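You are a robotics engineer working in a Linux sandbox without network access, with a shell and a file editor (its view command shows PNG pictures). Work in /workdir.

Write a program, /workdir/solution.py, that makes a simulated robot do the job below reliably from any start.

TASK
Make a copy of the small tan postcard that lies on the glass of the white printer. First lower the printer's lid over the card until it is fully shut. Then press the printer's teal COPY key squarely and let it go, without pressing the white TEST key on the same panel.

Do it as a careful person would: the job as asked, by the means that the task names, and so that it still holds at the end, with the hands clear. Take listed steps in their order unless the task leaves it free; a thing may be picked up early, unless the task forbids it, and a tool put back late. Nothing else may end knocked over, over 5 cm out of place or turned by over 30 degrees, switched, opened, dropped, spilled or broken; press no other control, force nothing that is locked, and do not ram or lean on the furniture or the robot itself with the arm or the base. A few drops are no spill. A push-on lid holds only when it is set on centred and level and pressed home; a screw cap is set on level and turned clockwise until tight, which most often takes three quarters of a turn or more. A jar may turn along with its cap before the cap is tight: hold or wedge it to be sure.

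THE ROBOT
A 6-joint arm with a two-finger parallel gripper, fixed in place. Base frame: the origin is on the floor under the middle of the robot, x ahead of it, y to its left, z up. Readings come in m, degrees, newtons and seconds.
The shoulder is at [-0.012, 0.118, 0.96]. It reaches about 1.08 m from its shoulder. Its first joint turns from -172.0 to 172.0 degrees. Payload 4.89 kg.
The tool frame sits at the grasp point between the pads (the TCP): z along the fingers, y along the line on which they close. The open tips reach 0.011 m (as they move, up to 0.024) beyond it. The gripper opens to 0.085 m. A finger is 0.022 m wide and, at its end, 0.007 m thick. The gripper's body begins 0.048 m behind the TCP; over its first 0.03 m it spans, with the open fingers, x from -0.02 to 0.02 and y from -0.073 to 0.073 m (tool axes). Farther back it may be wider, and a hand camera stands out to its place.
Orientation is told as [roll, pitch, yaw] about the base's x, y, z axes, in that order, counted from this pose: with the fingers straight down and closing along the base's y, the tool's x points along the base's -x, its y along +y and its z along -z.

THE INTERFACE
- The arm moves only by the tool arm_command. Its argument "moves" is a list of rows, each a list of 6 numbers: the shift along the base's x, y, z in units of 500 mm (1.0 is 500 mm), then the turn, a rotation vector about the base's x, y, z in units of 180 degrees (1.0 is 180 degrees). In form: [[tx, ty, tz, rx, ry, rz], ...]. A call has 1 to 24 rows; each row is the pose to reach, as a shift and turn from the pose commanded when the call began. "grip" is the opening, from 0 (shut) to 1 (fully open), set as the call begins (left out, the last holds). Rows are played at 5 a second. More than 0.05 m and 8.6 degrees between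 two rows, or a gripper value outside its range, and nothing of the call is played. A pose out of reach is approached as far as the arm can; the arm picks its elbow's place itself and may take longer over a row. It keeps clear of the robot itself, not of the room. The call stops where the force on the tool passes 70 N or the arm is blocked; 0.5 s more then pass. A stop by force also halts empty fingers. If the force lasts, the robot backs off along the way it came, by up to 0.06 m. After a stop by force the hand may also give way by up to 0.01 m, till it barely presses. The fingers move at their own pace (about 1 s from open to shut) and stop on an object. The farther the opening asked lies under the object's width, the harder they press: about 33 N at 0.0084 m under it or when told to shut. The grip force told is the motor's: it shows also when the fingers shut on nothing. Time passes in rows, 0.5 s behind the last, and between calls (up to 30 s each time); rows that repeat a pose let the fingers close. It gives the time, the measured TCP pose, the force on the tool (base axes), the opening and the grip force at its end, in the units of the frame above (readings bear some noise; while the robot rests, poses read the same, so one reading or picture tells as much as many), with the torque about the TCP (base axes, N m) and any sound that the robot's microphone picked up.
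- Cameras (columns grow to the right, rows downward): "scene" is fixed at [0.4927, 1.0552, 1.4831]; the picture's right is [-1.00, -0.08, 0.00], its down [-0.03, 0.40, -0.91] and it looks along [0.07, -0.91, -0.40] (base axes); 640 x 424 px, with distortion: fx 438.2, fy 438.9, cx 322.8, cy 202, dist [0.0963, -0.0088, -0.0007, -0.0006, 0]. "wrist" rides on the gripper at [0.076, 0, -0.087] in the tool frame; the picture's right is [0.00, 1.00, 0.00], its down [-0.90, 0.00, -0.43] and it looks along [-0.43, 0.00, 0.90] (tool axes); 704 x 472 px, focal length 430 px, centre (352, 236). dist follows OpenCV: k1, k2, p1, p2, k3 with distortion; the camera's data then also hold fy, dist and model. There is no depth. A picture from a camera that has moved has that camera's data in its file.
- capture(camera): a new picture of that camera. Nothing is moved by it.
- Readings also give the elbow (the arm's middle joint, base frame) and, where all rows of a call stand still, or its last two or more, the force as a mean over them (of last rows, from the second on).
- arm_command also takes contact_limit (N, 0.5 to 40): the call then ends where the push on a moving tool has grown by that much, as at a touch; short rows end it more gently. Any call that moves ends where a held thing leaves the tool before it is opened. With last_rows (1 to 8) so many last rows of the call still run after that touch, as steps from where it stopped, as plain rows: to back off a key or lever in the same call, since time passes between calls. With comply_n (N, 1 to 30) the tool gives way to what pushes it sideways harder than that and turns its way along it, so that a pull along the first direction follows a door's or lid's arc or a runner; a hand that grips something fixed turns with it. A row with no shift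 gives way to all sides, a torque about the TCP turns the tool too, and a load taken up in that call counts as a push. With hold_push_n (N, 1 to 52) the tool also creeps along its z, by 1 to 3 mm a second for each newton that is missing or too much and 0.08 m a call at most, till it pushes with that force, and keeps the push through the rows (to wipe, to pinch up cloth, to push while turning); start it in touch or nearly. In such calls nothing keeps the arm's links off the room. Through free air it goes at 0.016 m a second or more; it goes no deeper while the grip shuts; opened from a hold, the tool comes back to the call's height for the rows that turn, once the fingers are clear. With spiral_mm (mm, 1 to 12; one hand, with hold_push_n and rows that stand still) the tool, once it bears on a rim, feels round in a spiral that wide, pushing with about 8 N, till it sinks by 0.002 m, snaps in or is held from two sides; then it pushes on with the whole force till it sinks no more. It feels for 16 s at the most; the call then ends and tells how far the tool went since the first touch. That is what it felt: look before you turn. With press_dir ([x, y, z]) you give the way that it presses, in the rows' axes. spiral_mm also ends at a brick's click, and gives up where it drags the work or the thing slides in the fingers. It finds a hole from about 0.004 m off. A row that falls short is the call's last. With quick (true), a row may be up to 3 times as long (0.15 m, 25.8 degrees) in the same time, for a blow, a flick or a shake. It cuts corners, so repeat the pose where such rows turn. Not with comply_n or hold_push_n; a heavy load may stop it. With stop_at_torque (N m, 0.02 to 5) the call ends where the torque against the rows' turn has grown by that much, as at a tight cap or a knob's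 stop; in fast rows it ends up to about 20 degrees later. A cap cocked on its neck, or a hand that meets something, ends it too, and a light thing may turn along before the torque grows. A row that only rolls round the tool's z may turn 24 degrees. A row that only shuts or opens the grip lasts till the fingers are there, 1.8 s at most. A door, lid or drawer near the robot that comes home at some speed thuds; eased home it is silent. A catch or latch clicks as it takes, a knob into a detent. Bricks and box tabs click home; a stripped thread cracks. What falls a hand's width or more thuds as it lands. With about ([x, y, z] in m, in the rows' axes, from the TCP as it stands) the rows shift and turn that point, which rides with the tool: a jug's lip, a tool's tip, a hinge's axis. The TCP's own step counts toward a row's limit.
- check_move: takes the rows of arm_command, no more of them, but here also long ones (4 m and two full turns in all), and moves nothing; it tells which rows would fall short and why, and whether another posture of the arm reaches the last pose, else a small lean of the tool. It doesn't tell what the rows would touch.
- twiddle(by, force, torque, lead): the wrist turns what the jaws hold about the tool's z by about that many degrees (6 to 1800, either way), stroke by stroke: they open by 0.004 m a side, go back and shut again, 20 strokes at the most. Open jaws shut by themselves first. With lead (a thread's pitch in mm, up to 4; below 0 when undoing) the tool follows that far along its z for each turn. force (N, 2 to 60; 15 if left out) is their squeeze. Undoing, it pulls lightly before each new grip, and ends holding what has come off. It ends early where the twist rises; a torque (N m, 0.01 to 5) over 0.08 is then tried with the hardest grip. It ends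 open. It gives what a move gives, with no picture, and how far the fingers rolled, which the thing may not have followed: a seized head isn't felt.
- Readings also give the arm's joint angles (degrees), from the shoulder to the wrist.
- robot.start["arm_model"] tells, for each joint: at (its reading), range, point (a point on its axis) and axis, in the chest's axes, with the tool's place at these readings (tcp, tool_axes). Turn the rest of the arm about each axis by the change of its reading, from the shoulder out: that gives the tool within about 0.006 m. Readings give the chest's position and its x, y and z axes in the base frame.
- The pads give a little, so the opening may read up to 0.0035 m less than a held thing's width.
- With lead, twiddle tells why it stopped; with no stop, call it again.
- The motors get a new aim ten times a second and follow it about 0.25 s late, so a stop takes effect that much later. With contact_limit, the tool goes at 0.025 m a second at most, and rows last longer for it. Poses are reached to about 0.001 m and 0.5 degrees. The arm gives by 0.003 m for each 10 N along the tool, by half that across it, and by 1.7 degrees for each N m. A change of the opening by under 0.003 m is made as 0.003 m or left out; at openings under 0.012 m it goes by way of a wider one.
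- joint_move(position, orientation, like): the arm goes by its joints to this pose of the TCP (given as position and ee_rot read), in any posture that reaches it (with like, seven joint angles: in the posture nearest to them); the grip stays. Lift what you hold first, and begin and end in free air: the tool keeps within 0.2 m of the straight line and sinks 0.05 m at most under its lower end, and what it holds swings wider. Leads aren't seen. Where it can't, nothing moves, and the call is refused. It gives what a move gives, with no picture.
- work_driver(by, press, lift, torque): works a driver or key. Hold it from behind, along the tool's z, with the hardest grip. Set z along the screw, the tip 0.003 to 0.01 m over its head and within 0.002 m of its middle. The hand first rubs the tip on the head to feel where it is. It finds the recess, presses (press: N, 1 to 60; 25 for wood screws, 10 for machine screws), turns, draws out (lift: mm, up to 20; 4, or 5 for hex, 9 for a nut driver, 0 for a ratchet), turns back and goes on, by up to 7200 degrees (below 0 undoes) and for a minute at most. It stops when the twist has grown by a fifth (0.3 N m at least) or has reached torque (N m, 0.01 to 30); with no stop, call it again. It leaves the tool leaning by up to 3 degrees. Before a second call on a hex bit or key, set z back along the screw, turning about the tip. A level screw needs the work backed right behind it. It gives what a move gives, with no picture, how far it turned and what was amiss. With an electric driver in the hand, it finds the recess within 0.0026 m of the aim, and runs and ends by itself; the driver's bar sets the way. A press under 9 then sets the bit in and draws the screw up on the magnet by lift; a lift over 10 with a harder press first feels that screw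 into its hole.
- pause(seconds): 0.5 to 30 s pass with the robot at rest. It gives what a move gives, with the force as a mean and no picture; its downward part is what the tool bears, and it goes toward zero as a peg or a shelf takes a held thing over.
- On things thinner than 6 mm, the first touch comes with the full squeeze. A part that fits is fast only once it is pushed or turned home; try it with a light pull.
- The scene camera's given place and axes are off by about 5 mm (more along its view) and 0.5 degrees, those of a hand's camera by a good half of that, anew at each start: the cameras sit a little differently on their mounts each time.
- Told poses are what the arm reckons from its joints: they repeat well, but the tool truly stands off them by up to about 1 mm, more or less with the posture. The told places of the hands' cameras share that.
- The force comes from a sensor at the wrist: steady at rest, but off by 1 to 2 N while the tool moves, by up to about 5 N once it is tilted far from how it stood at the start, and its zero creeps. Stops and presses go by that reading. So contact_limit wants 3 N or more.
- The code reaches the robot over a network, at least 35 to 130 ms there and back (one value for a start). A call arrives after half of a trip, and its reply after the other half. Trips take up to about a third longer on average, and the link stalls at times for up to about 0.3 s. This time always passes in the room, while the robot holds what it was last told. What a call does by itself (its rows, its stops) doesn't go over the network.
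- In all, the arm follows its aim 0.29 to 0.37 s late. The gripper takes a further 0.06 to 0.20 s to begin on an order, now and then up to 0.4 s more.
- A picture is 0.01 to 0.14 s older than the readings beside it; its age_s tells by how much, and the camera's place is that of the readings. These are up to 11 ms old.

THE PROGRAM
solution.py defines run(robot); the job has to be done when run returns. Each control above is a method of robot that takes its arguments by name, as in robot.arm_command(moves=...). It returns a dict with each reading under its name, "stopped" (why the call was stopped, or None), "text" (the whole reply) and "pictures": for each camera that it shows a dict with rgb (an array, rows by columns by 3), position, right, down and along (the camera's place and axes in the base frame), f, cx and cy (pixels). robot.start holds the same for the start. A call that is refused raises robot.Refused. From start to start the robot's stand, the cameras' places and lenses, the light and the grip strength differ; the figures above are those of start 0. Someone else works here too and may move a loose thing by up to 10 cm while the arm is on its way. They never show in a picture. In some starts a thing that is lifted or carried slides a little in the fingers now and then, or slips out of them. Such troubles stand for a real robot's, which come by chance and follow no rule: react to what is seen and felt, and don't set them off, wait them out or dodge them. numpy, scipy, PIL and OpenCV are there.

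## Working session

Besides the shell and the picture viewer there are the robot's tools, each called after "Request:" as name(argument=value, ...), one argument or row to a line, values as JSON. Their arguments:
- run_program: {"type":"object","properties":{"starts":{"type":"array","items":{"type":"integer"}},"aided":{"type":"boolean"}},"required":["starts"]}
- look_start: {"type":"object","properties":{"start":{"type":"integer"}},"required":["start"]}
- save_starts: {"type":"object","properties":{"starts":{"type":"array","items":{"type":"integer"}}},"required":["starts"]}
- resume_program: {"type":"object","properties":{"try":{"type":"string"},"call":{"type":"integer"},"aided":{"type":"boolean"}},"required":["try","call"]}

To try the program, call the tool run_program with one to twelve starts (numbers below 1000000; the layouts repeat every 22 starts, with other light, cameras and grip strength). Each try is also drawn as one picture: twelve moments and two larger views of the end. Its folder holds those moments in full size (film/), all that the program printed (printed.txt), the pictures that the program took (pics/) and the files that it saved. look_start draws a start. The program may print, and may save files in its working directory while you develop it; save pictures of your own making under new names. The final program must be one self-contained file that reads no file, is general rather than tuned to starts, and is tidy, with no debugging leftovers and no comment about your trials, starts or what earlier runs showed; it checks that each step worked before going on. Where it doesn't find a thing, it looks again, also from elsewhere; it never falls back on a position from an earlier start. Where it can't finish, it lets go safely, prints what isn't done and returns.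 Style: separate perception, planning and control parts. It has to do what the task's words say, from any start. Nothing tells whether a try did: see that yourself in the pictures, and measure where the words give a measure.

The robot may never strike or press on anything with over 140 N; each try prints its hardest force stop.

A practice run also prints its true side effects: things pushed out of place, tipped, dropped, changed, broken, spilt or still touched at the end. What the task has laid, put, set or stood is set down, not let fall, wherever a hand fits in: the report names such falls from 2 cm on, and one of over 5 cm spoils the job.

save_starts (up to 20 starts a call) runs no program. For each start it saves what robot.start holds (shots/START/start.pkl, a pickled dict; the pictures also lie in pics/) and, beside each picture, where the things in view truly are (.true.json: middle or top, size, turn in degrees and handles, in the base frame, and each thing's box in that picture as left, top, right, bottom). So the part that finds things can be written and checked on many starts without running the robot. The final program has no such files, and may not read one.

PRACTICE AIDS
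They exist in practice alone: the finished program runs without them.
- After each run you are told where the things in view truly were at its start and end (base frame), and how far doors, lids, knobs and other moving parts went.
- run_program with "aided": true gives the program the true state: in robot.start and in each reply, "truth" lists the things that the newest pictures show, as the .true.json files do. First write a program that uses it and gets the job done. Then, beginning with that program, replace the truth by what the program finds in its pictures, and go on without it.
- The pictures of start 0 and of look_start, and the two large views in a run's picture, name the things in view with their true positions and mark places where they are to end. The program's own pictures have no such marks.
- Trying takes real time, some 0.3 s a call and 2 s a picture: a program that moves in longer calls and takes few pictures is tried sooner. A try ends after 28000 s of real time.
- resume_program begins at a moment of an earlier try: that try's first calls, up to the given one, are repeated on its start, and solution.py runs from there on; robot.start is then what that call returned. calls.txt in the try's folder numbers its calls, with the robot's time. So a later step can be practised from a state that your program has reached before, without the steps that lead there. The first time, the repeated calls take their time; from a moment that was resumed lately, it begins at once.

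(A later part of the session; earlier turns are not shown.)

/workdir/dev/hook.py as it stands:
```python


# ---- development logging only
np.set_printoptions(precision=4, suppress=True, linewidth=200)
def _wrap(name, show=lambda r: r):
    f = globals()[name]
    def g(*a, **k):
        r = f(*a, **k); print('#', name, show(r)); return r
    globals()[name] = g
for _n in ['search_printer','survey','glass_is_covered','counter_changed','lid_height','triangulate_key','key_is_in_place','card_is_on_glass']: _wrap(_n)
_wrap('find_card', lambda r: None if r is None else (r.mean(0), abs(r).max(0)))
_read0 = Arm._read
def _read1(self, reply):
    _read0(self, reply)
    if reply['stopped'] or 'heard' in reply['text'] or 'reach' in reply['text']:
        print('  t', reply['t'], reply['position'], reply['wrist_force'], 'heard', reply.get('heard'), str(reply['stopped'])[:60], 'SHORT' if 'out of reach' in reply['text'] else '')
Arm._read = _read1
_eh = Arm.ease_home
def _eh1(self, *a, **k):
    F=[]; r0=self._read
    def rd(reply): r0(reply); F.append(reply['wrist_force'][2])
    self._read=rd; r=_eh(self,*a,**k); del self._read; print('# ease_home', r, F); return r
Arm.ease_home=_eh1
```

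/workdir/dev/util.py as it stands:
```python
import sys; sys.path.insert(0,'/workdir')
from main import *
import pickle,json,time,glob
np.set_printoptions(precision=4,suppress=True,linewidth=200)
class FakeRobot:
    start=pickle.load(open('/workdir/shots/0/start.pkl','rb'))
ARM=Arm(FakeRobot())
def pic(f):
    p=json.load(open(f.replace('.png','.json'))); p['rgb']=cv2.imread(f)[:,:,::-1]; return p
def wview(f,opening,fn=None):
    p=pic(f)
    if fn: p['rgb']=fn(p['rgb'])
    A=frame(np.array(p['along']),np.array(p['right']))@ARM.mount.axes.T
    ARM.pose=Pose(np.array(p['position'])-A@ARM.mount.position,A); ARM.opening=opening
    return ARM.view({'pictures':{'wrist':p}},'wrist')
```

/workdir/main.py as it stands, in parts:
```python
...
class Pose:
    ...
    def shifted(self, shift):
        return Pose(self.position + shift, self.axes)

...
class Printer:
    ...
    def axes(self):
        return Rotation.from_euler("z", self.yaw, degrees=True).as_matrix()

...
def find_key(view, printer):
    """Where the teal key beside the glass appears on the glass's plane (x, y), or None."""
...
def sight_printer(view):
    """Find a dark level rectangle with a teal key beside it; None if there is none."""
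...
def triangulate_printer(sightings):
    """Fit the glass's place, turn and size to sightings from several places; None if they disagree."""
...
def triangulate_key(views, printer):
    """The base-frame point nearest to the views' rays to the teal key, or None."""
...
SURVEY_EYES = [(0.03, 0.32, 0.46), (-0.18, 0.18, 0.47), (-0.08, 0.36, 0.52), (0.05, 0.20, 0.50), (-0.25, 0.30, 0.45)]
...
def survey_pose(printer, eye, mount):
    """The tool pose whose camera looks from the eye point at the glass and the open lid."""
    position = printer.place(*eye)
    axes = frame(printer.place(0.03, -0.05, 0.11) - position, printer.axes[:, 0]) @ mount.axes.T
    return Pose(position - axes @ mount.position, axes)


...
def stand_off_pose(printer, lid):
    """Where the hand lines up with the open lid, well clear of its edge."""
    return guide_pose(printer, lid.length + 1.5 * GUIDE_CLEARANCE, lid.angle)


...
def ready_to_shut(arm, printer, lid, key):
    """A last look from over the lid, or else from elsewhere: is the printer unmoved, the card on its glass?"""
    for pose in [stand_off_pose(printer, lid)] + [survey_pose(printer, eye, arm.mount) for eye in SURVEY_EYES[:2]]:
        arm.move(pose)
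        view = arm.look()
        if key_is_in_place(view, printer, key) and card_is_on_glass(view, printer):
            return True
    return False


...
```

Request:
run_program(
  starts=[112,62,101,19,57,17,84,115,75,45,40,88],
)

```text
start 112: the program ran to its end; ended at 121 s after 64 calls; force stops 0; side effects: none; picture: runs/018_start112/film.png
truly, at the start (base frame, m): printer lid middle [0.808, 0.1, 1.005], turned to 85.0 degrees (shut 0.0, open 85.0); printer copy key middle [0.806, 0.389, 0.868], slid to -0.0 (shut 0.0, open 0.002); printer test page key middle [0.834, 0.361, 0.868], slid to -0.0 (shut 0.0, open 0.002)
truly, at the end (base frame, m): printer lid middle [0.724, 0.185, 0.875], turned to -0.0 degrees (shut 0.0, open 85.0); printer copy key middle [0.806, 0.389, 0.868], slid to -0.0 (shut 0.0, open 0.002); printer test page key middle [0.834, 0.361, 0.868], slid to -0.0 (shut 0.0, open 0.002); printer middle [0.776, 0.179, 0.835], turned -135.0 degrees; printer ink door middle [0.785, 0.403, 0.795], turned to 0.1 degrees (shut 0.0, open 70.0); printer paper stack middle [0.893, 0.062, 0.886], turned -135.0 degrees; phone charging pad cord middle [1.031, 0.163, 0.955]; phone charging pad plug middle [1.007, 0.078, 1.166], turned -135.0 degrees
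truly, parts that move: printer lid turns from 0 (shut) to 85 (open) degrees: 85 at the start, -0 to 85 on the way, -0 at the end; printer copy key slides from 0 (shut) to 2 (open) mm: -0 at the start, -0 to 2.5 on the way, -0 at the end; printer test page key slides from 0 (shut) to 2 (open) mm: -0 at the start, -0 to -0 on the way, -0 at the end; printer ink door turns from 0 (shut) to 70 (open) degrees: 0 at the start, 0 to 0.1 on the way, 0.1 at the end; upper filing drawer slides from 0 (shut) to 317 (open) mm: 0 at the start, 0 to 0 on the way, 0 at the end
# search_printer Printer(centre=array([0.7293, 0.1787, 0.8752]), yaw=np.float64(45.25076047835276), size=array([0.2907, 0.2144]))
# triangulate_key [0.8058 0.3924 0.8688]
# survey (Printer(centre=array([0.7294, 0.1833, 0.8668]), yaw=np.float64(45.07918375519695), size=array([0.2871, 0.2122])), Lid(angle=84.0, length=0.2682279038941568), array([0.8058, 0.3924, 0.8688]))
# key_is_in_place False
# key_is_in_place True
# find_card (array([0.002 , 0.0004]), array([0.0395, 0.0499]))
# card_is_on_glass True
# glass_is_covered True
  t 70.4 [0.6476, 0.2641, 0.9053] [-0.4, -0.2, -0.2] heard click None 
# ease_home True [0.1, 0.1, 0.2, 0.0, 0.4, 0.5, 0.5, 0.5, 0.4, 1.9, 3.3, 5.3, 7.4, 9.6, 10.2, -0.2, 6.2]
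  t 78.3 [0.7617, 0.1514, 0.9048] [0.1, -0.3, 0.5] heard None stopped in row 14: the force on the tool changed by as much  
# lid_height 0.8808
  t 83.6 [0.6465, 0.2664, 0.9047] [0.5, -0.4, -0.3] heard None stopped in row 13: the force on the tool changed by as much  
# lid_height 0.8806999999999999
# triangulate_key [0.8055 0.3915 0.8686]
  t 111.0 [0.8054, 0.3917, 0.8914] [0.5, -0.5, 2.1] heard click None 
# ease_home True [-0.3, 0.0, -0.5, -0.3, -0.4, 1.2, 2.1, 7.6]
# counter_changed True
Done: the lid is shut over the card and COPY was pressed once.

start 62: the program ran to its end; ended at 113 s after 62 calls; force stops 0; side effects: none; picture: runs/018_start62/film.png
truly, at the start (base frame, m): printer lid middle [0.808, 0.1, 1.005], turned to 85.0 degrees (shut 0.0, open 85.0); printer copy key middle [0.806, 0.389, 0.868], slid to -0.0 (shut 0.0, open 0.002); printer test page key middle [0.834, 0.361, 0.868], slid to -0.0 (shut 0.0, open 0.002)
truly, at the end (base frame, m): printer lid middle [0.724, 0.185, 0.875], turned to -0.0 degrees (shut 0.0, open 85.0); printer copy key middle [0.806, 0.389, 0.868], slid to -0.0 (shut 0.0, open 0.002); printer test page key middle [0.834, 0.361, 0.868], slid to -0.0 (shut 0.0, open 0.002); printer middle [0.776, 0.179, 0.835], turned -135.0 degrees; printer ink door middle [0.785, 0.403, 0.795], turned to 0.1 degrees (shut 0.0, open 70.0); printer paper stack middle [0.893, 0.062, 0.886], turned -135.0 degrees; phone charging pad cord middle [1.031, 0.163, 0.955]
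truly, parts that move: printer lid turns from 0 (shut) to 85 (open) degrees: 85 at the start, -0 to 85 on the way, -0 at the end; printer copy key slides from 0 (shut) to 2 (open) mm: -0 at the start, -0 to 2.5 on the way, -0 at the end; printer test page key slides from 0 (shut) to 2 (open) mm: -0 at the start, -0 to -0 on the way, -0 at the end; printer ink door turns from 0 (shut) to 70 (open) degrees: 0 at the start, 0 to 0.1 on the way, 0.1 at the end; upper filing drawer slides from 0 (shut) to 317 (open) mm: 0 at the start, 0 to 0 on the way, 0 at the end
# search_printer Printer(centre=array([0.7289, 0.1611, 0.8674]), yaw=np.float64(45.173808411776946), size=array([0.2898, 0.2152]))
# triangulate_key [0.8036 0.391  0.8657]
# survey (Printer(centre=array([0.7271, 0.1819, 0.8643]), yaw=np.float64(45.264166890015964), size=array([0.287 , 0.2119])), Lid(angle=85.0, length=0.26585652814115684), array([0.8036, 0.391 , 0.8657]))
# key_is_in_place False
# key_is_in_place True
# find_card (array([0.0015, 0.0001]), array([0.0395, 0.0501]))
# card_is_on_glass True
# glass_is_covered True
  t 65.3 [0.6461, 0.2626, 0.9057] [-0.2, -0.3, 0.7] heard click None 
# ease_home True [0.2, -0.2, 0.2, 0.9, 0.8, 0.8, 0.8, 2.0, 3.0, 4.6, 6.7, 7.7, 9.4, 0.7, 7.8]
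  t 72.7 [0.7595, 0.1502, 0.9047] [0.2, -0.2, 0.4] heard None stopped in row 12: the force on the tool changed by as much  
# lid_height 0.8806999999999999
  t 77.6 [0.6457, 0.2633, 0.9048] [-0.8, -0.9, 1.2] heard None stopped in row 12: the force on the tool changed by as much  
# lid_height 0.8808
# triangulate_key [0.8052 0.3906 0.8661]
  t 103.5 [0.8052, 0.3909, 0.8919] [0.2, -0.6, 2.9] heard click None 
# ease_home True [0.6, 1.1, 1.2, 0.3, 0.0, 1.8, 2.9, 8.5]
# counter_changed True
Done: the lid is shut over the card and COPY was pressed once.

start 101: the program ran to its end; ended at 127 s after 68 calls; force stops 0; side effects: none; picture: runs/018_start101/film.png
truly, at the start (base frame, m): printer lid middle [0.773, 0.136, 1.005], turned to 85.0 degrees (shut 0.0, open 85.0); printer copy key middle [0.771, 0.425, 0.868], slid to -0.0 (shut 0.0, open 0.002); printer test page key middle [0.799, 0.396, 0.868], slid to -0.0 (shut 0.0, open 0.002); diffuser dome middle [0.221, -0.429, 1.257], turned -135.0 degrees; scent diffuser middle [0.221, -0.429, 1.161], turned -135.0 degrees
truly, at the end (base frame, m): printer lid middle [0.689, 0.22, 0.875], turned to -0.0 degrees (shut 0.0, open 85.0); printer copy key middle [0.771, 0.425, 0.868], slid to -0.0 (shut 0.0, open 0.002); printer test page key middle [0.799, 0.396, 0.868], slid to -0.0 (shut 0.0, open 0.002); printer middle [0.74, 0.215, 0.835], turned -135.0 degrees; printer ink door middle [0.75, 0.439, 0.795], turned to 0.1 degrees (shut 0.0, open 70.0); printer paper stack middle [0.857, 0.098, 0.886], turned -135.0 degrees; phone charging pad plug middle [0.972, 0.113, 1.166], turned -135.0 degrees; phone charging pad cord middle [0.996, 0.198, 0.955]
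truly, parts that move: printer lid turns from 0 (shut) to 85 (open) degrees: 85 at the start, -0 to 85 on the way, -0 at the end; printer copy key slides from 0 (shut) to 2 (open) mm: -0 at the start, -0 to 2.5 on the way, -0 at the end; printer test page key slides from 0 (shut) to 2 (open) mm: -0 at the start, -0 to -0 on the way, -0 at the end; printer ink door turns from 0 (shut) to 70 (open) degrees: 0 at the start, 0 to 0.1 on the way, 0.1 at the end; upper filing drawer slides from 0 (shut) to 317 (open) mm: 0 at the start, 0 to 0 on the way, 0 at the end
# search_printer Printer(centre=array([0.6843, 0.2041, 0.866 ]), yaw=np.float64(44.837805601415994), size=array([0.2904, 0.2147]))
# triangulate_key [0.7747 0.4216 0.8684]
# survey (Printer(centre=array([0.6965, 0.2153, 0.8684]), yaw=np.float64(44.705397396521775), size=array([0.2837, 0.2099])), Lid(angle=84.0, length=0.2638569098888668), array([0.7747, 0.4216, 0.8684]))
# key_is_in_place False
# key_is_in_place True
# find_card (array([ 0.0027, -0.0004]), array([0.0402, 0.0509]))
# card_is_on_glass True
# glass_is_covered True
  t 73.6 [0.6165, 0.2955, 0.9045] [-1.5, 0.3, 5.2] heard click None 
# ease_home True [0.6, 0.0, 0.2, 0.0, -0.6, 0.3, 0.2, 0.1, 0.2, 0.5, 2.0, 4.6, 6.2, 8.0, 10.4, 12.3, 14.6, 5.2, 13.6]
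  t 81.5 [0.7284, 0.1835, 0.9043] [0.1, 0.7, -0.2] heard None stopped in row 15: the force on the tool changed by as much  
# lid_height 0.8803
  t 86.9 [0.6165, 0.2959, 0.9044] [-0.1, 1.1, 0.4] heard None stopped in row 15: the force on the tool changed by as much  
# lid_height 0.8804
# triangulate_key [0.7709 0.4267 0.8742]
  t 117.1 [0.7705, 0.4262, 0.8914] [0.1, 1.0, 2.9] heard click None 
# ease_home True [1.0, 0.9, 0.9, 0.2, 0.8, 0.2, 0.4, 1.9, 2.9, 8.7]
# counter_changed True
Done: the lid is shut over the card and COPY was pressed once.

start 19: the program ran to its end; ended at 114 s after 61 calls; force stops 0; side effects: none; picture: runs/018_start19/film.png
truly, at the start (base frame, m): printer lid middle [0.773, 0.136, 1.005], turned to 85.0 degrees (shut 0.0, open 85.0); printer copy key middle [0.771, 0.425, 0.868], slid to -0.0 (shut 0.0, open 0.002); printer test page key middle [0.799, 0.396, 0.868], slid to -0.0 (shut 0.0, open 0.002)
truly, at the end (base frame, m): printer lid middle [0.689, 0.22, 0.875], turned to -0.0 degrees (shut 0.0, open 85.0); printer copy key middle [0.771, 0.425, 0.868], slid to -0.0 (shut 0.0, open 0.002); printer test page key middle [0.799, 0.396, 0.868], slid to -0.0 (shut 0.0, open 0.002); printer middle [0.74, 0.215, 0.835], turned -135.0 degrees; printer ink door middle [0.75, 0.439, 0.795], turned to 0.1 degrees (shut 0.0, open 70.0); printer paper stack middle [0.857, 0.098, 0.886], turned -135.0 degrees; phone charging pad cord middle [0.996, 0.198, 0.955]
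truly, parts that move: printer lid turns from 0 (shut) to 85 (open) degrees: 85 at the start, -0 to 85 on the way, -0 at the end; printer copy key slides from 0 (shut) to 2 (open) mm: -0 at the start, -0 to 2.5 on the way, -0 at the end; printer test page key slides from 0 (shut) to 2 (open) mm: -0 at the start, -0 to -0 on the way, -0 at the end; printer ink door turns from 0 (shut) to 70 (open) degrees: 0 at the start, 0 to 0.1 on the way, 0.1 at the end; upper filing drawer slides from 0 (shut) to 317 (open) mm: 0 at the start, 0 to 0 on the way, 0 at the end
# search_printer Printer(centre=array([0.6837, 0.2096, 0.8556]), yaw=np.float64(44.88422040299491), size=array([0.2901, 0.2149]))
# triangulate_key [0.7684 0.4261 0.8688]
# survey (Printer(centre=array([0.692 , 0.219 , 0.8641]), yaw=np.float64(44.71064413615436), size=array([0.2853, 0.2099])), Lid(angle=85.0, length=0.2639376988584023), array([0.7684, 0.4261, 0.8688]))
# key_is_in_place False
# key_is_in_place True
# find_card (array([0.0019, 0.0005]), array([0.0404, 0.051 ]))
# card_is_on_glass True
# glass_is_covered True
  t 64.8 [0.6119, 0.2996, 0.9068] [-0.2, 0.3, 0.4] heard click None 
# ease_home True [1.5, 0.9, 0.6, 1.0, 1.2, 1.3, 2.0, 4.1, 5.2, 7.1, 8.4, 0.4, 3.4]
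  t 71.9 [0.7238, 0.1875, 0.9052] [0.1, 0.2, 1.3] heard None stopped in row 12: the force on the tool changed by as much  
# lid_height 0.8812
  t 76.7 [0.6119, 0.3001, 0.9054] [0.5, 0.0, 1.2] heard None stopped in row 12: the force on the tool changed by as much  
# lid_height 0.8814
# triangulate_key [0.7714 0.425  0.8629]
  t 103.7 [0.7712, 0.4247, 0.8926] [0.3, 0.3, 3.6] heard click None 
# ease_home True [0.9, 0.9, 1.1, 0.7, 0.7, 2.1, 3.6, 8.8]
# counter_changed True
Done: the lid is shut over the card and COPY was pressed once.

start 57: the program ran to its end; ended at 115 s after 63 calls; force stops 0; side effects: none; picture: runs/018_start57/film.png
truly, at the start (base frame, m): printer lid middle [0.773, 0.136, 1.005], turned to 85.0 degrees (shut 0.0, open 85.0); printer copy key middle [0.771, 0.425, 0.868], slid to -0.0 (shut 0.0, open 0.002); printer test page key middle [0.799, 0.396, 0.868], slid to -0.0 (shut 0.0, open 0.002)
truly, at the end (base frame, m): printer lid middle [0.689, 0.22, 0.875], turned to -0.0 degrees (shut 0.0, open 85.0); printer copy key middle [0.771, 0.425, 0.868], slid to -0.0 (shut 0.0, open 0.002); printer test page key middle [0.799, 0.396, 0.868], slid to -0.0 (shut 0.0, open 0.002); printer middle [0.74, 0.215, 0.835], turned -135.0 degrees; printer ink door middle [0.75, 0.439, 0.795], turned to 0.1 degrees (shut 0.0, open 70.0); printer paper stack middle [0.857, 0.098, 0.886], turned -135.0 degrees
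truly, parts that move: printer lid turns from 0 (shut) to 85 (open) degrees: 85 at the start, -0 to 85 on the way, -0 at the end; printer copy key slides from 0 (shut) to 2 (open) mm: -0 at the start, -0 to 2.5 on the way, -0 at the end; printer test page key slides from 0 (shut) to 2 (open) mm: -0 at the start, -0 to -0 on the way, -0 at the end; printer ink door turns from 0 (shut) to 70 (open) degrees: 0 at the start, 0 to 0.1 on the way, 0.1 at the end; upper filing drawer slides from 0 (shut) to 317 (open) mm: 0 at the start, 0 to 0 on the way, 0 at the end
# search_printer Printer(centre=array([0.7029, 0.2171, 0.8735]), yaw=np.float64(45.68168156616346), size=array([0.2893, 0.2155]))
# triangulate_key [0.7659 0.4231 0.8647]
# survey (Printer(centre=array([0.6887, 0.2162, 0.8648]), yaw=np.float64(45.12506929677768), size=array([0.2845, 0.2098])), Lid(angle=84.0, length=0.26582208011873815), array([0.7659, 0.4231, 0.8647]))
# key_is_in_place False
# key_is_in_place True
# find_card (array([0.0023, 0.0011]), array([0.0398, 0.0511]))
# card_is_on_glass True
# glass_is_covered True
  t 65.2 [0.607, 0.2973, 0.9058] [-0.2, 0.1, 0.5] heard click None 
# ease_home True [0.5, 0.3, 0.1, 0.1, 0.5, 0.3, 0.4, 1.8, 3.5, 5.6, 7.0, 8.8, 10.2, 0.5, 6.9]
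  t 72.3 [0.7198, 0.1847, 0.9051] [0.1, 0.2, 0.6] heard None stopped in row 12: the force on the tool changed by as much  
# lid_height 0.8811
  t 77.3 [0.6072, 0.2979, 0.9053] [0.3, -0.1, 0.4] heard None stopped in row 13: the force on the tool changed by as much  
# lid_height 0.8813
# triangulate_key [0.7709 0.4264 0.8646]
  t 104.8 [0.7712, 0.4258, 0.892] [-0.3, -0.4, 4.7] heard click None 
# ease_home True [0.4, 0.1, -0.1, 0.1, 0.1, 2.2, 3.2, 4.7, 11.6]
# counter_changed True
Done: the lid is shut over the card and COPY was pressed once.

start 17: the program ran to its end; ended at 110 s after 62 calls; force stops 0; side effects: none; picture: runs/018_start17/film.png
truly, at the start (base frame, m): printer lid middle [0.773, 0.136, 1.005], turned to 85.0 degrees (shut 0.0, open 85.0); printer copy key middle [0.771, 0.425, 0.868], slid to -0.0 (shut 0.0, open 0.002); printer test page key middle [0.799, 0.396, 0.868], slid to -0.0 (shut 0.0, open 0.002)
truly, at the end (base frame, m): printer lid middle [0.689, 0.22, 0.875], turned to -0.0 degrees (shut 0.0, open 85.0); printer copy key middle [0.771, 0.425, 0.868], slid to -0.0 (shut 0.0, open 0.002); printer test page key middle [0.799, 0.396, 0.868], slid to -0.0 (shut 0.0, open 0.002); printer middle [0.74, 0.215, 0.835], turned -135.0 degrees; printer ink door middle [0.75, 0.439, 0.795], turned to 0.1 degrees (shut 0.0, open 70.0); printer paper stack middle [0.857, 0.098, 0.886], turned -135.0 degrees
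truly, parts that move: printer lid turns from 0 (shut) to 85 (open) degrees: 85 at the start, -0 to 85 on the way, -0 at the end; printer copy key slides from 0 (shut) to 2 (open) mm: -0 at the start, -0 to 2.5 on the way, -0 at the end; printer test page key slides from 0 (shut) to 2 (open) mm: -0 at the start, -0 to -0 on the way, -0 at the end; printer ink door turns from 0 (shut) to 70 (open) degrees: 0 at the start, 0 to 0.1 on the way, 0.1 at the end; upper filing drawer slides from 0 (shut) to 317 (open) mm: 0 at the start, 0 to 0 on the way, 0 at the end
# search_printer Printer(centre=array([0.6876, 0.2034, 0.8548]), yaw=np.float64(44.79822693995095), size=array([0.2894, 0.2154]))
# triangulate_key [0.7686 0.4284 0.8664]
# survey (Printer(centre=array([0.6898, 0.2189, 0.8622]), yaw=np.float64(44.47330518657924), size=array([0.2898, 0.2133])), Lid(angle=85.0, length=0.26734335672910464), array([0.7686, 0.4284, 0.8664]))
# key_is_in_place False
# key_is_in_place True
# find_card (array([ 0.0016, -0.0002]), array([0.0401, 0.0507]))
# card_is_on_glass True
# glass_is_covered True
  t 64.0 [0.6091, 0.3012, 0.9051] [-1.0, -0.2, 4.5] heard click None 
# ease_home True [0.6, 0.3, 0.3, 0.3, 0.4, 1.2, 4.1, 4.7, 7.0, 8.9, 11.2, 12.7, 14.4, 4.5, 13.2]
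  t 70.8 [0.7221, 0.1867, 0.9052] [0.0, -0.6, 0.6] heard None stopped in row 11: the force on the tool changed by as much  
# lid_height 0.8812
  t 75.2 [0.6088, 0.3016, 0.9052] [-0.2, -0.7, 0.6] heard None stopped in row 10: the force on the tool changed by as much  
# lid_height 0.8812
# triangulate_key [0.7701 0.4259 0.8617]
  t 100.6 [0.7704, 0.4257, 0.8923] [0.1, -0.1, 3.0] heard click None 
# ease_home True [0.3, 0.1, 0.2, 0.6, 0.3, 2.1, 3.0, 8.1]
# counter_changed True
Done: the lid is shut over the card and COPY was pressed once.

start 84: the program ran to its end; ended at 125 s after 68 calls; force stops 0; side effects: none; picture: runs/018_start84/film.png
truly, at the start (base frame, m): printer lid middle [0.808, 0.1, 1.005], turned to 85.0 degrees (shut 0.0, open 85.0); printer copy key middle [0.806, 0.389, 0.868], slid to -0.0 (shut 0.0, open 0.002); printer test page key middle [0.834, 0.361, 0.868], slid to -0.0 (shut 0.0, open 0.002)
truly, at the end (base frame, m): printer lid middle [0.724, 0.185, 0.875], turned to -0.0 degrees (shut 0.0, open 85.0); printer copy key middle [0.806, 0.389, 0.868], slid to -0.0 (shut 0.0, open 0.002); printer test page key middle [0.834, 0.361, 0.868], slid to -0.0 (shut 0.0, open 0.002); printer middle [0.776, 0.179, 0.835], turned -135.0 degrees; printer ink door middle [0.785, 0.403, 0.795], turned to 0.1 degrees (shut 0.0, open 70.0); printer paper stack middle [0.893, 0.062, 0.886], turned -135.0 degrees; phone charging pad cord middle [1.031, 0.163, 0.955]
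truly, parts that move: printer lid turns from 0 (shut) to 85 (open) degrees: 85 at the start, -0 to 85 on the way, -0 at the end; printer copy key slides from 0 (shut) to 2 (open) mm: -0 at the start, -0 to 2.5 on the way, -0 at the end; printer test page key slides from 0 (shut) to 2 (open) mm: -0 at the start, -0 to -0 on the way, -0 at the end; printer ink door turns from 0 (shut) to 70 (open) degrees: 0 at the start, 0 to 0.1 on the way, 0.1 at the end; upper filing drawer slides from 0 (shut) to 317 (open) mm: 0 at the start, 0 to 0 on the way, 0 at the end
# search_printer Printer(centre=array([0.7329, 0.1713, 0.8671]), yaw=np.float64(44.291059998471724), size=array([0.2907, 0.2145]))
# triangulate_key [0.8075 0.3885 0.8699]
# survey (Printer(centre=array([0.7306, 0.1796, 0.8686]), yaw=np.float64(45.14162891518), size=array([0.2863, 0.2116])), Lid(angle=84.0, length=0.26763770257673736), array([0.8075, 0.3885, 0.8699]))
# key_is_in_place False
# key_is_in_place True
# find_card (array([ 0.0018, -0.0003]), array([0.0408, 0.0518]))
# card_is_on_glass True
# glass_is_covered True
  t 72.2 [0.649, 0.2605, 0.9048] [-2.0, 0.1, 5.1] heard click None 
# ease_home True [1.0, 1.2, 1.4, 1.4, 1.2, 1.6, 1.8, 1.5, 1.6, 1.4, 3.0, 5.1, 6.8, 8.9, 11.0, 11.8, 13.9, 5.1, 14.0]
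  t 79.8 [0.7627, 0.1483, 0.9049] [0.1, 0.5, 1.9] heard None stopped in row 14: the force on the tool changed by as much  
# lid_height 0.8809
  t 85.2 [0.6478, 0.2619, 0.9048] [-0.6, 0.6, 0.8] heard None stopped in row 14: the force on the tool changed by as much  
# lid_height 0.8808
# triangulate_key [0.8058 0.3896 0.8744]
  t 114.7 [0.8057, 0.3894, 0.8922] [-0.9, 0.4, 4.0] heard click None 
# ease_home True [0.3, 0.6, 0.4, 0.5, 0.5, 0.2, 2.2, 3.5, 4.0, 10.2]
# counter_changed True
Done: the lid is shut over the card and COPY was pressed once.

start 115: the program ran to its end; ended at 125 s after 66 calls; force stops 0; side effects: none; picture: runs/018_start115/film.png
truly, at the start (base frame, m): printer lid middle [0.808, 0.1, 1.005], turned to 85.0 degrees (shut 0.0, open 85.0); printer copy key middle [0.806, 0.389, 0.868], slid to -0.0 (shut 0.0, open 0.002); printer test page key middle [0.834, 0.361, 0.868], slid to -0.0 (shut 0.0, open 0.002)
truly, at the end (base frame, m): printer lid middle [0.724, 0.185, 0.875], turned to -0.0 degrees (shut 0.0, open 85.0); printer copy key middle [0.806, 0.389, 0.868], slid to -0.0 (shut 0.0, open 0.002); printer test page key middle [0.834, 0.361, 0.868], slid to -0.0 (shut 0.0, open 0.002); printer middle [0.776, 0.179, 0.835], turned -135.0 degrees; printer ink door middle [0.785, 0.403, 0.795], turned to 0.1 degrees (shut 0.0, open 70.0); printer paper stack middle [0.893, 0.062, 0.886], turned -135.0 degrees
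truly, parts that move: printer lid turns from 0 (shut) to 85 (open) degrees: 85 at the start, -0 to 85 on the way, -0 at the end; printer copy key slides from 0 (shut) to 2 (open) mm: -0 at the start, -0 to 2.5 on the way, -0 at the end; printer test page key slides from 0 (shut) to 2 (open) mm: -0 at the start, -0 to -0 on the way, -0 at the end; printer ink door turns from 0 (shut) to 70 (open) degrees: 0 at the start, 0 to 0.1 on the way, 0.1 at the end; upper filing drawer slides from 0 (shut) to 317 (open) mm: 0 at the start, 0 to 0 on the way, 0 at the end
# search_printer Printer(centre=array([0.7367, 0.1771, 0.859 ]), yaw=np.float64(44.627572350449185), size=array([0.2874, 0.217 ]))
# triangulate_key [0.8016 0.391  0.866 ]
# survey (Printer(centre=array([0.7246, 0.1814, 0.8667]), yaw=np.float64(45.345393398892746), size=array([0.2871, 0.2125])), Lid(angle=83.0, length=0.2705067291081565), array([0.8016, 0.391 , 0.866 ]))
# key_is_in_place False
# key_is_in_place True
# find_card (array([0.002 , 0.0002]), array([0.0395, 0.0507]))
# card_is_on_glass True
# glass_is_covered True
  t 71.5 [0.6403, 0.2642, 0.9049] [-0.7, 0.6, 0.7] heard click None 
# ease_home True [0.1, 0.6, 0.5, -0.1, 0.4, 0.7, 0.4, 0.5, -0.2, 1.0, 3.3, 4.1, 5.9, 7.8, 9.4, 0.7, 6.9]
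  t 79.5 [0.7562, 0.1506, 0.9043] [0.0, 0.9, 0.7] heard None stopped in row 14: the force on the tool changed by as much  
# lid_height 0.8803
  t 85.0 [0.6399, 0.2653, 0.9044] [-1.3, 0.9, 0.6] heard None stopped in row 14: the force on the tool changed by as much  
# lid_height 0.8804
# triangulate_key [0.8043 0.393  0.8656]
  t 112.6 [0.8037, 0.3921, 0.8908] [-0.5, 0.4, 2.1] heard click None 
# ease_home True [-0.5, -0.2, -0.3, 0.2, 0.6, 1.7, 2.1, 7.5]
# counter_changed True
Done: the lid is shut over the card and COPY was pressed once.

start 75: the program ran to its end; ended at 115 s after 64 calls; force stops 0; side effects: none; picture: runs/018_start75/film.png
truly, at the start (base frame, m): printer lid middle [0.808, 0.171, 1.005], turned to 85.0 degrees (shut 0.0, open 85.0); printer copy key middle [0.806, 0.46, 0.868], slid to -0.0 (shut 0.0, open 0.002); printer test page key middle [0.834, 0.432, 0.868], slid to -0.0 (shut 0.0, open 0.002)
truly, at the end (base frame, m): printer lid middle [0.724, 0.256, 0.875], turned to -0.0 degrees (shut 0.0, open 85.0); printer copy key middle [0.806, 0.46, 0.868], slid to -0.0 (shut 0.0, open 0.002); printer test page key middle [0.834, 0.432, 0.868], slid to -0.0 (shut 0.0, open 0.002); printer middle [0.776, 0.25, 0.835], turned -135.0 degrees; printer ink door middle [0.785, 0.474, 0.795], turned to 0.1 degrees (shut 0.0, open 70.0); printer paper stack middle [0.893, 0.133, 0.886], turned -135.0 degrees
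truly, parts that move: printer lid turns from 0 (shut) to 85 (open) degrees: 85 at the start, -0 to 85 on the way, -0 at the end; printer copy key slides from 0 (shut) to 2 (open) mm: -0 at the start, -0 to 2.5 on the way, -0 at the end; printer test page key slides from 0 (shut) to 2 (open) mm: -0 at the start, -0 to -0 on the way, -0 at the end; printer ink door turns from 0 (shut) to 70 (open) degrees: 0 at the start, 0 to 0.1 on the way, 0.1 at the end; upper filing drawer slides from 0 (shut) to 317 (open) mm: 0 at the start, 0 to 0 on the way, 0 at the end
# search_printer Printer(centre=array([0.7381, 0.246 , 0.8633]), yaw=np.float64(44.849244533485404), size=array([0.2911, 0.2142]))
# triangulate_key [0.8011 0.4603 0.8642]
# survey (Printer(centre=array([0.7246, 0.252 , 0.8631]), yaw=np.float64(45.16058072667613), size=array([0.2854, 0.2104])), Lid(angle=84.0, length=0.2683867253432595), array([0.8011, 0.4603, 0.8642]))
# key_is_in_place False
# key_is_in_place True
# find_card (array([ 0.0023, -0.0007]), array([0.0413, 0.0522]))
# card_is_on_glass True
# glass_is_covered True
  t 66.4 [0.6419, 0.3343, 0.9047] [-1.4, -0.9, 5.5] heard click None 
# ease_home True [1.0, 0.6, 0.6, 1.2, 0.9, 1.3, 1.6, 4.2, 6.1, 8.6, 10.5, 11.3, 12.8, 15.4, 5.5, 13.9]
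  t 73.7 [0.7563, 0.2213, 0.9046] [-0.3, -0.5, 1.1] heard None stopped in row 12: the force on the tool changed by as much  
# lid_height 0.8805999999999999
  t 78.4 [0.641, 0.3352, 0.9045] [0.3, 0.3, 0.9] heard None stopped in row 12: the force on the tool changed by as much  
# lid_height 0.8805
# triangulate_key [0.8058 0.4621 0.8666]
  t 105.7 [0.8055, 0.4621, 0.8913] [0.0, -0.2, 3.8] heard click None 
# ease_home True [1.1, 0.9, 1.2, 0.9, 0.5, 1.7, 2.9, 3.8, 9.4]
# counter_changed True
Done: the lid is shut over the card and COPY was pressed once.

start 45: the program ran to its end; ended at 114 s after 62 calls; force stops 0; side effects: none; picture: runs/018_start45/film.png
truly, at the start (base frame, m): printer lid middle [0.773, 0.136, 1.005], turned to 85.0 degrees (shut 0.0, open 85.0); printer copy key middle [0.771, 0.425, 0.868], slid to -0.0 (shut 0.0, open 0.002); printer test page key middle [0.799, 0.396, 0.868], slid to -0.0 (shut 0.0, open 0.002)
truly, at the end (base frame, m): printer lid middle [0.689, 0.22, 0.875], turned to -0.0 degrees (shut 0.0, open 85.0); printer copy key middle [0.771, 0.425, 0.868], slid to -0.0 (shut 0.0, open 0.002); printer test page key middle [0.799, 0.396, 0.868], slid to -0.0 (shut 0.0, open 0.002); printer middle [0.74, 0.215, 0.835], turned -135.0 degrees; printer ink door middle [0.75, 0.439, 0.795], turned to 0.1 degrees (shut 0.0, open 70.0); printer paper stack middle [0.857, 0.098, 0.886], turned -135.0 degrees; phone charging pad cord middle [0.996, 0.198, 0.955]; phone charging pad plug middle [0.972, 0.113, 1.166], turned -135.0 degrees
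truly, parts that move: printer lid turns from 0 (shut) to 85 (open) degrees: 85 at the start, -0 to 85 on the way, -0 at the end; printer copy key slides from 0 (shut) to 2 (open) mm: -0 at the start, -0 to 2.5 on the way, -0 at the end; printer test page key slides from 0 (shut) to 2 (open) mm: -0 at the start, -0 to -0 on the way, -0 at the end; printer ink door turns from 0 (shut) to 70 (open) degrees: 0 at the start, 0 to 0.1 on the way, 0.1 at the end; upper filing drawer slides from 0 (shut) to 317 (open) mm: 0 at the start, 0 to 0 on the way, 0 at the end
# search_printer Printer(centre=array([0.7026, 0.2033, 0.8658]), yaw=np.float64(44.91817689671481), size=array([0.2902, 0.2149]))
# triangulate_key [0.7699 0.4253 0.8665]
# survey (Printer(centre=array([0.6913, 0.2147, 0.8643]), yaw=np.float64(44.834855432215775), size=array([0.2895, 0.2136])), Lid(angle=84.0, length=0.27156207319858894), array([0.7699, 0.4253, 0.8665]))
# key_is_in_place False
# key_is_in_place True
# find_card (array([ 0.0018, -0.0003]), array([0.0413, 0.0528]))
# card_is_on_glass True
# glass_is_covered True
  t 65.8 [0.6079, 0.2991, 0.9051] [-0.1, 0.0, 0.5] heard click None 
# ease_home True [1.0, 0.7, 0.8, 1.3, 1.1, 0.7, 0.8, 2.5, 3.8, 6.6, 7.7, 9.8, 10.5, 0.5, 7.2]
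  t 73.1 [0.7225, 0.1831, 0.9047] [-0.1, 0.0, 1.1] heard None stopped in row 12: the force on the tool changed by as much  
# lid_height 0.8806999999999999
  t 78.0 [0.6068, 0.2997, 0.9049] [0.3, -0.2, 1.3] heard None stopped in row 12: the force on the tool changed by as much  
# lid_height 0.8809
# triangulate_key [0.7711 0.4263 0.8681]
  t 104.5 [0.7712, 0.4272, 0.8917] [-0.1, -0.2, 2.1] heard click None 
# ease_home True [0.6, 0.6, 1.3, 1.0, 1.0, 1.8, 2.1, 8.6]
# counter_changed True
Done: the lid is shut over the card and COPY was pressed once.

start 40: the program ran to its end; ended at 116 s after 63 calls; force stops 0; side effects: none; picture: runs/018_start40/film.png
truly, at the start (base frame, m): printer lid middle [0.808, 0.1, 1.005], turned to 85.0 degrees (shut 0.0, open 85.0); printer copy key middle [0.806, 0.389, 0.868], slid to -0.0 (shut 0.0, open 0.002); printer test page key middle [0.834, 0.361, 0.868], slid to -0.0 (shut 0.0, open 0.002)
truly, at the end (base frame, m): printer lid middle [0.724, 0.185, 0.875], turned to -0.0 degrees (shut 0.0, open 85.0); printer copy key middle [0.806, 0.389, 0.868], slid to -0.0 (shut 0.0, open 0.002); printer test page key middle [0.834, 0.361, 0.868], slid to -0.0 (shut 0.0, open 0.002); printer middle [0.776, 0.179, 0.835], turned -135.0 degrees; printer ink door middle [0.785, 0.403, 0.795], turned to 0.1 degrees (shut 0.0, open 70.0); printer paper stack middle [0.893, 0.062, 0.886], turned -135.0 degrees; phone charging pad cord middle [1.031, 0.163, 0.955]
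truly, parts that move: printer lid turns from 0 (shut) to 85 (open) degrees: 85 at the start, -0 to 85 on the way, -0 at the end; printer copy key slides from 0 (shut) to 2 (open) mm: -0 at the start, -0 to 2.5 on the way, -0 at the end; printer test page key slides from 0 (shut) to 2 (open) mm: -0 at the start, -0 to -0 on the way, -0 at the end; printer ink door turns from 0 (shut) to 70 (open) degrees: 0 at the start, 0 to 0.1 on the way, 0.1 at the end; upper filing drawer slides from 0 (shut) to 317 (open) mm: 0 at the start, 0 to 0 on the way, 0 at the end
# search_printer Printer(centre=array([0.7222, 0.164 , 0.8525]), yaw=np.float64(45.163623012697144), size=array([0.2933, 0.2126]))
# triangulate_key [0.8023 0.3946 0.8666]
# survey (Printer(centre=array([0.7271, 0.1865, 0.8631]), yaw=np.float64(45.19208251199835), size=array([0.2852, 0.2101])), Lid(angle=85.0, length=0.26413774215654673), array([0.8023, 0.3946, 0.8666]))
# key_is_in_place False
# key_is_in_place True
# find_card (array([ 0.0019, -0.0001]), array([0.0404, 0.0511]))
# card_is_on_glass True
# glass_is_covered True
  t 66.0 [0.6463, 0.266, 0.9042] [-0.4, -0.2, 1.7] heard click None 
# ease_home True [0.5, 0.5, 0.4, 0.5, 0.1, 0.1, 2.0, 3.9, 5.9, 8.2, 8.5, 10.7, 12.9, 1.7, 9.1]
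  t 73.2 [0.7592, 0.1544, 0.9044] [0.3, -0.2, 0.8] heard None stopped in row 12: the force on the tool changed by as much  
# lid_height 0.8804
  t 77.7 [0.6464, 0.2672, 0.904] [0.4, 0.2, 1.0] heard None stopped in row 11: the force on the tool changed by as much  
# lid_height 0.88
# triangulate_key [0.8054 0.3922 0.8614]
  t 105.8 [0.8047, 0.3921, 0.8908] [0.1, -0.1, 3.9] heard click None 
# ease_home True [0.6, 0.7, 0.9, 0.6, 0.5, 2.4, 2.9, 3.9, 11.3]
# counter_changed True
Done: the lid is shut over the card and COPY was pressed once.

start 88: the program ran to its end; ended at 114 s after 62 calls; force stops 0; side effects: none; picture: runs/018_start88/film.png
truly, at the start (base frame, m): printer lid middle [0.808, 0.171, 1.005], turned to 85.0 degrees (shut 0.0, open 85.0); printer copy key middle [0.806, 0.46, 0.868], slid to -0.0 (shut 0.0, open 0.002); printer test page key middle [0.834, 0.431, 0.868], slid to -0.0 (shut 0.0, open 0.002); diffuser dome middle [0.257, -0.394, 1.257], turned -135.0 degrees; scent diffuser middle [0.257, -0.394, 1.161], turned -135.0 degrees
truly, at the end (base frame, m): printer lid middle [0.724, 0.255, 0.875], turned to -0.0 degrees (shut 0.0, open 85.0); printer copy key middle [0.806, 0.46, 0.868], slid to -0.0 (shut 0.0, open 0.002); printer test page key middle [0.834, 0.431, 0.868], slid to -0.0 (shut 0.0, open 0.002); printer middle [0.776, 0.25, 0.835], turned -135.0 degrees; printer ink door middle [0.785, 0.474, 0.795], turned to 0.1 degrees (shut 0.0, open 70.0); printer paper stack middle [0.893, 0.133, 0.886], turned -135.0 degrees; phone charging pad cord middle [1.031, 0.233, 0.955]; phone charging pad plug middle [1.007, 0.148, 1.166], turned -135.0 degrees
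truly, parts that move: printer lid turns from 0 (shut) to 85 (open) degrees: 85 at the start, -0 to 85 on the way, -0 at the end; printer copy key slides from 0 (shut) to 2 (open) mm: -0 at the start, -0 to 2.5 on the way, -0 at the end; printer test page key slides from 0 (shut) to 2 (open) mm: -0 at the start, -0 to -0 on the way, -0 at the end; printer ink door turns from 0 (shut) to 70 (open) degrees: 0 at the start, 0 to 0.1 on the way, 0.1 at the end; upper filing drawer slides from 0 (shut) to 317 (open) mm: 0 at the start, 0 to 0 on the way, 0 at the end
# search_printer Printer(centre=array([0.7246, 0.2371, 0.8579]), yaw=np.float64(44.855689971409845), size=array([0.2894, 0.2154]))
# triangulate_key [0.8048 0.4638 0.8675]
# survey (Printer(centre=array([0.7292, 0.254 , 0.8648]), yaw=np.float64(45.336139118100625), size=array([0.2875, 0.212 ])), Lid(angle=85.0, length=0.2660084457900218), array([0.8048, 0.4638, 0.8675]))
# key_is_in_place False
# key_is_in_place True
# find_card (array([ 0.0022, -0.0005]), array([0.0402, 0.052 ]))
# card_is_on_glass True
# glass_is_covered True
  t 65.6 [0.6484, 0.3343, 0.9058] [-0.2, -0.2, 0.5] heard click None 
# ease_home True [1.1, 0.4, 0.7, 0.6, 0.1, 0.9, 0.8, 1.1, 2.2, 3.5, 5.7, 7.0, 8.5, 0.5, 4.4]
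  t 73.0 [0.7614, 0.2227, 0.9043] [0.4, 0.1, 0.8] heard None stopped in row 13: the force on the tool changed by as much  
# lid_height 0.8803
  t 78.0 [0.6476, 0.3349, 0.9044] [0.4, -0.2, 0.8] heard None stopped in row 13: the force on the tool changed by as much  
# lid_height 0.8804
# triangulate_key [0.8065 0.461  0.8654]
  t 104.2 [0.8064, 0.4605, 0.8917] [0.3, 0.4, 3.0] heard click None 
# ease_home True [0.1, 0.1, 0.5, 0.5, 0.4, 1.2, 3.0, 8.0]
# counter_changed True
Done: the lid is shut over the card and COPY was pressed once.
```

```bash
cd /workdir && cat > dev/t5.py <<'EOF'
import sys; sys.path.insert(0,'/workdir/dev')
from util import *
ims=[]
for d in sorted(glob.glob('runs/018_*'))[:6]:
    fs=sorted(glob.glob(d+'/pics/*_wrist.png'))[1:]
    S=[sight_printer(wview(f,0.085)) for f in fs[:2]]
    P=triangulate_printer(S); key=triangulate_key([s.view for s in S],P)
    v=wview(fs[2],0.085)
    print(d,fs[2],find_key(v,P),(key-P.centre)@P.axes)
    im=v.rgb*(0.4+0.6*v.free[...,None])
    ims.append(im[:,:,::-1].astype(np.uint8))
cv2.imwrite('dev/z.png',np.vstack([np.hstack(ims[i:i+2]) for i in (0,2)]))
EOF
python3 dev/t5.py
```

```text
runs/018_start101 runs/018_start101/pics/010_wrist.png None [ 0.2007  0.0916 -0.    ]
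runs/018_start112 runs/018_start112/pics/010_wrist.png None [0.202  0.0936 0.002 ]
runs/018_start115 runs/018_start115/pics/010_wrist.png None [ 0.2031  0.0925 -0.0007]
runs/018_start17 runs/018_start17/pics/010_wrist.png None [0.203  0.0942 0.0042]
runs/018_start19 runs/018_start19/pics/010_wrist.png None [0.2    0.0934 0.0047]
runs/018_start40 runs/018_start40/pics/010_wrist.png None [0.2006 0.0933 0.0035]
```

View /workdir/dev/z.png

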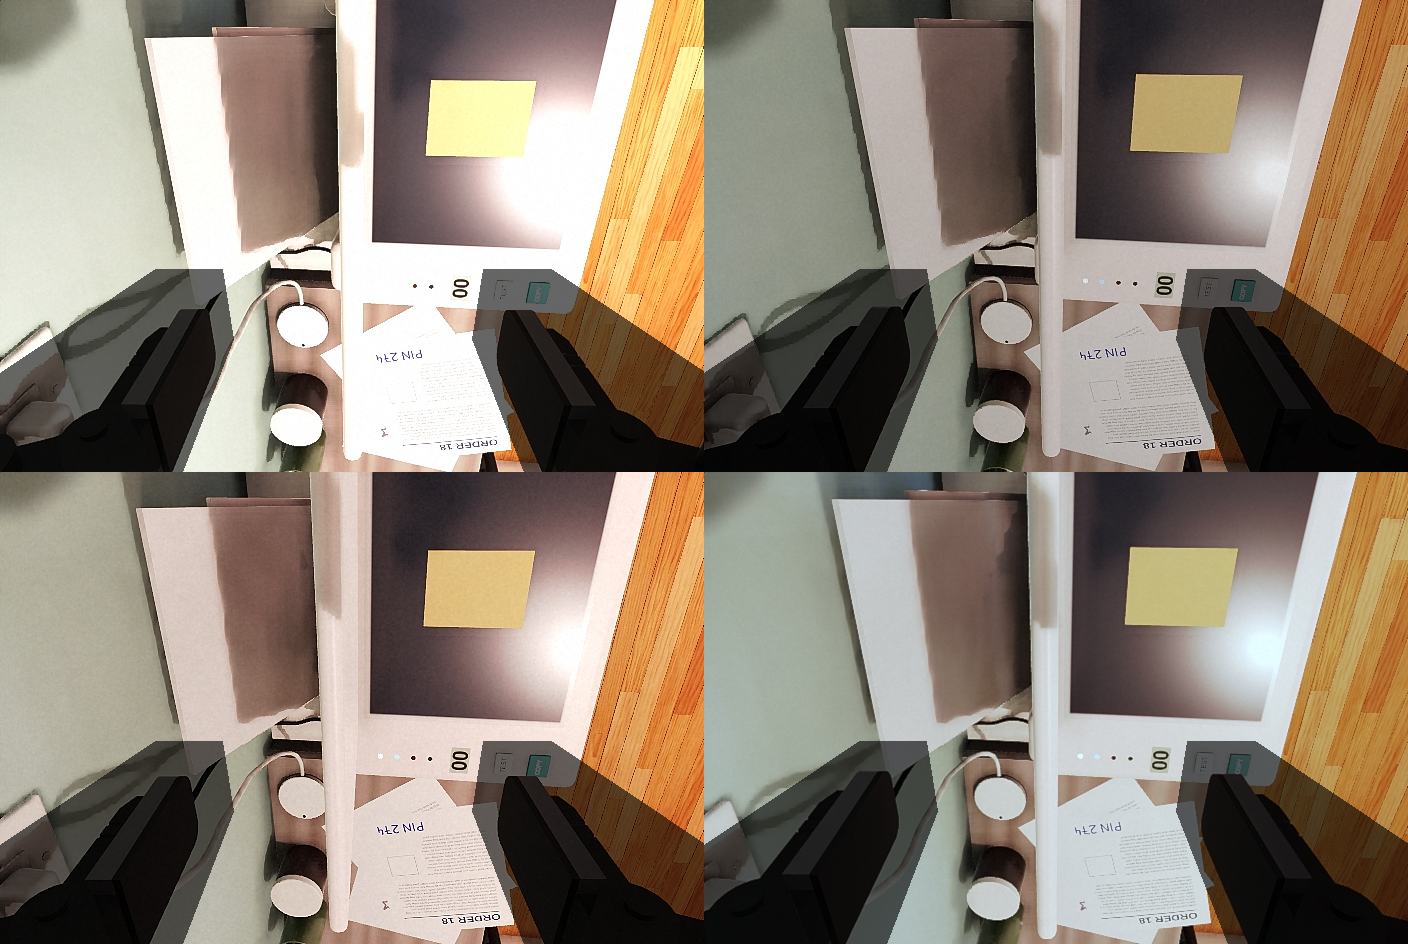

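```bash
cd /workdir && python3 - <<'EOF'
s=open('main.py').read()
s=s.replace('''    """A last look from over the lid, or else from elsewhere: is the printer unmoved, the card on its glass?"""
    for pose in [stand_off_pose(printer, lid)] + [survey_pose(printer, eye, arm.mount) for eye in SURVEY_EYES[:2]]:
''','''    """A last look from near the lid, or else from elsewhere: is the printer unmoved, the card on its glass?"""
    near = stand_off_pose(printer, lid).shifted(0.12 * printer.axes[:, 1])
    for pose in [near] + [survey_pose(printer, eye, arm.mount) for eye in SURVEY_EYES[:2]]:
''')
open('main.py','w').write(s)
EOF
cat > dev/fault1.py <<'EOF'

# ---- development only: injected faults
_n = {'sight': 0, 'lid': 0}
_sp = sight_printer
def sight_printer(view):
    _n['sight'] += 1
    r = _sp(view)
    print('# sight', _n['sight'], None if r is None else r.printer.centre)
    # blind to the start pictures and the whole pan but its last pose, and to the first survey view
    return None if _n['sight'] <= 12 or _n['sight'] == 15 else r
_ml = measure_lid
def measure_lid(views, printer):
    _n['lid'] += 1
    r = _ml(views, printer)
    return replace(r, angle=r.angle - 6.5) if _n['lid'] == 1 else r
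EOF
cat main.py dev/hook.py dev/fault1.py > solution.py
```

```text
(no output)
```

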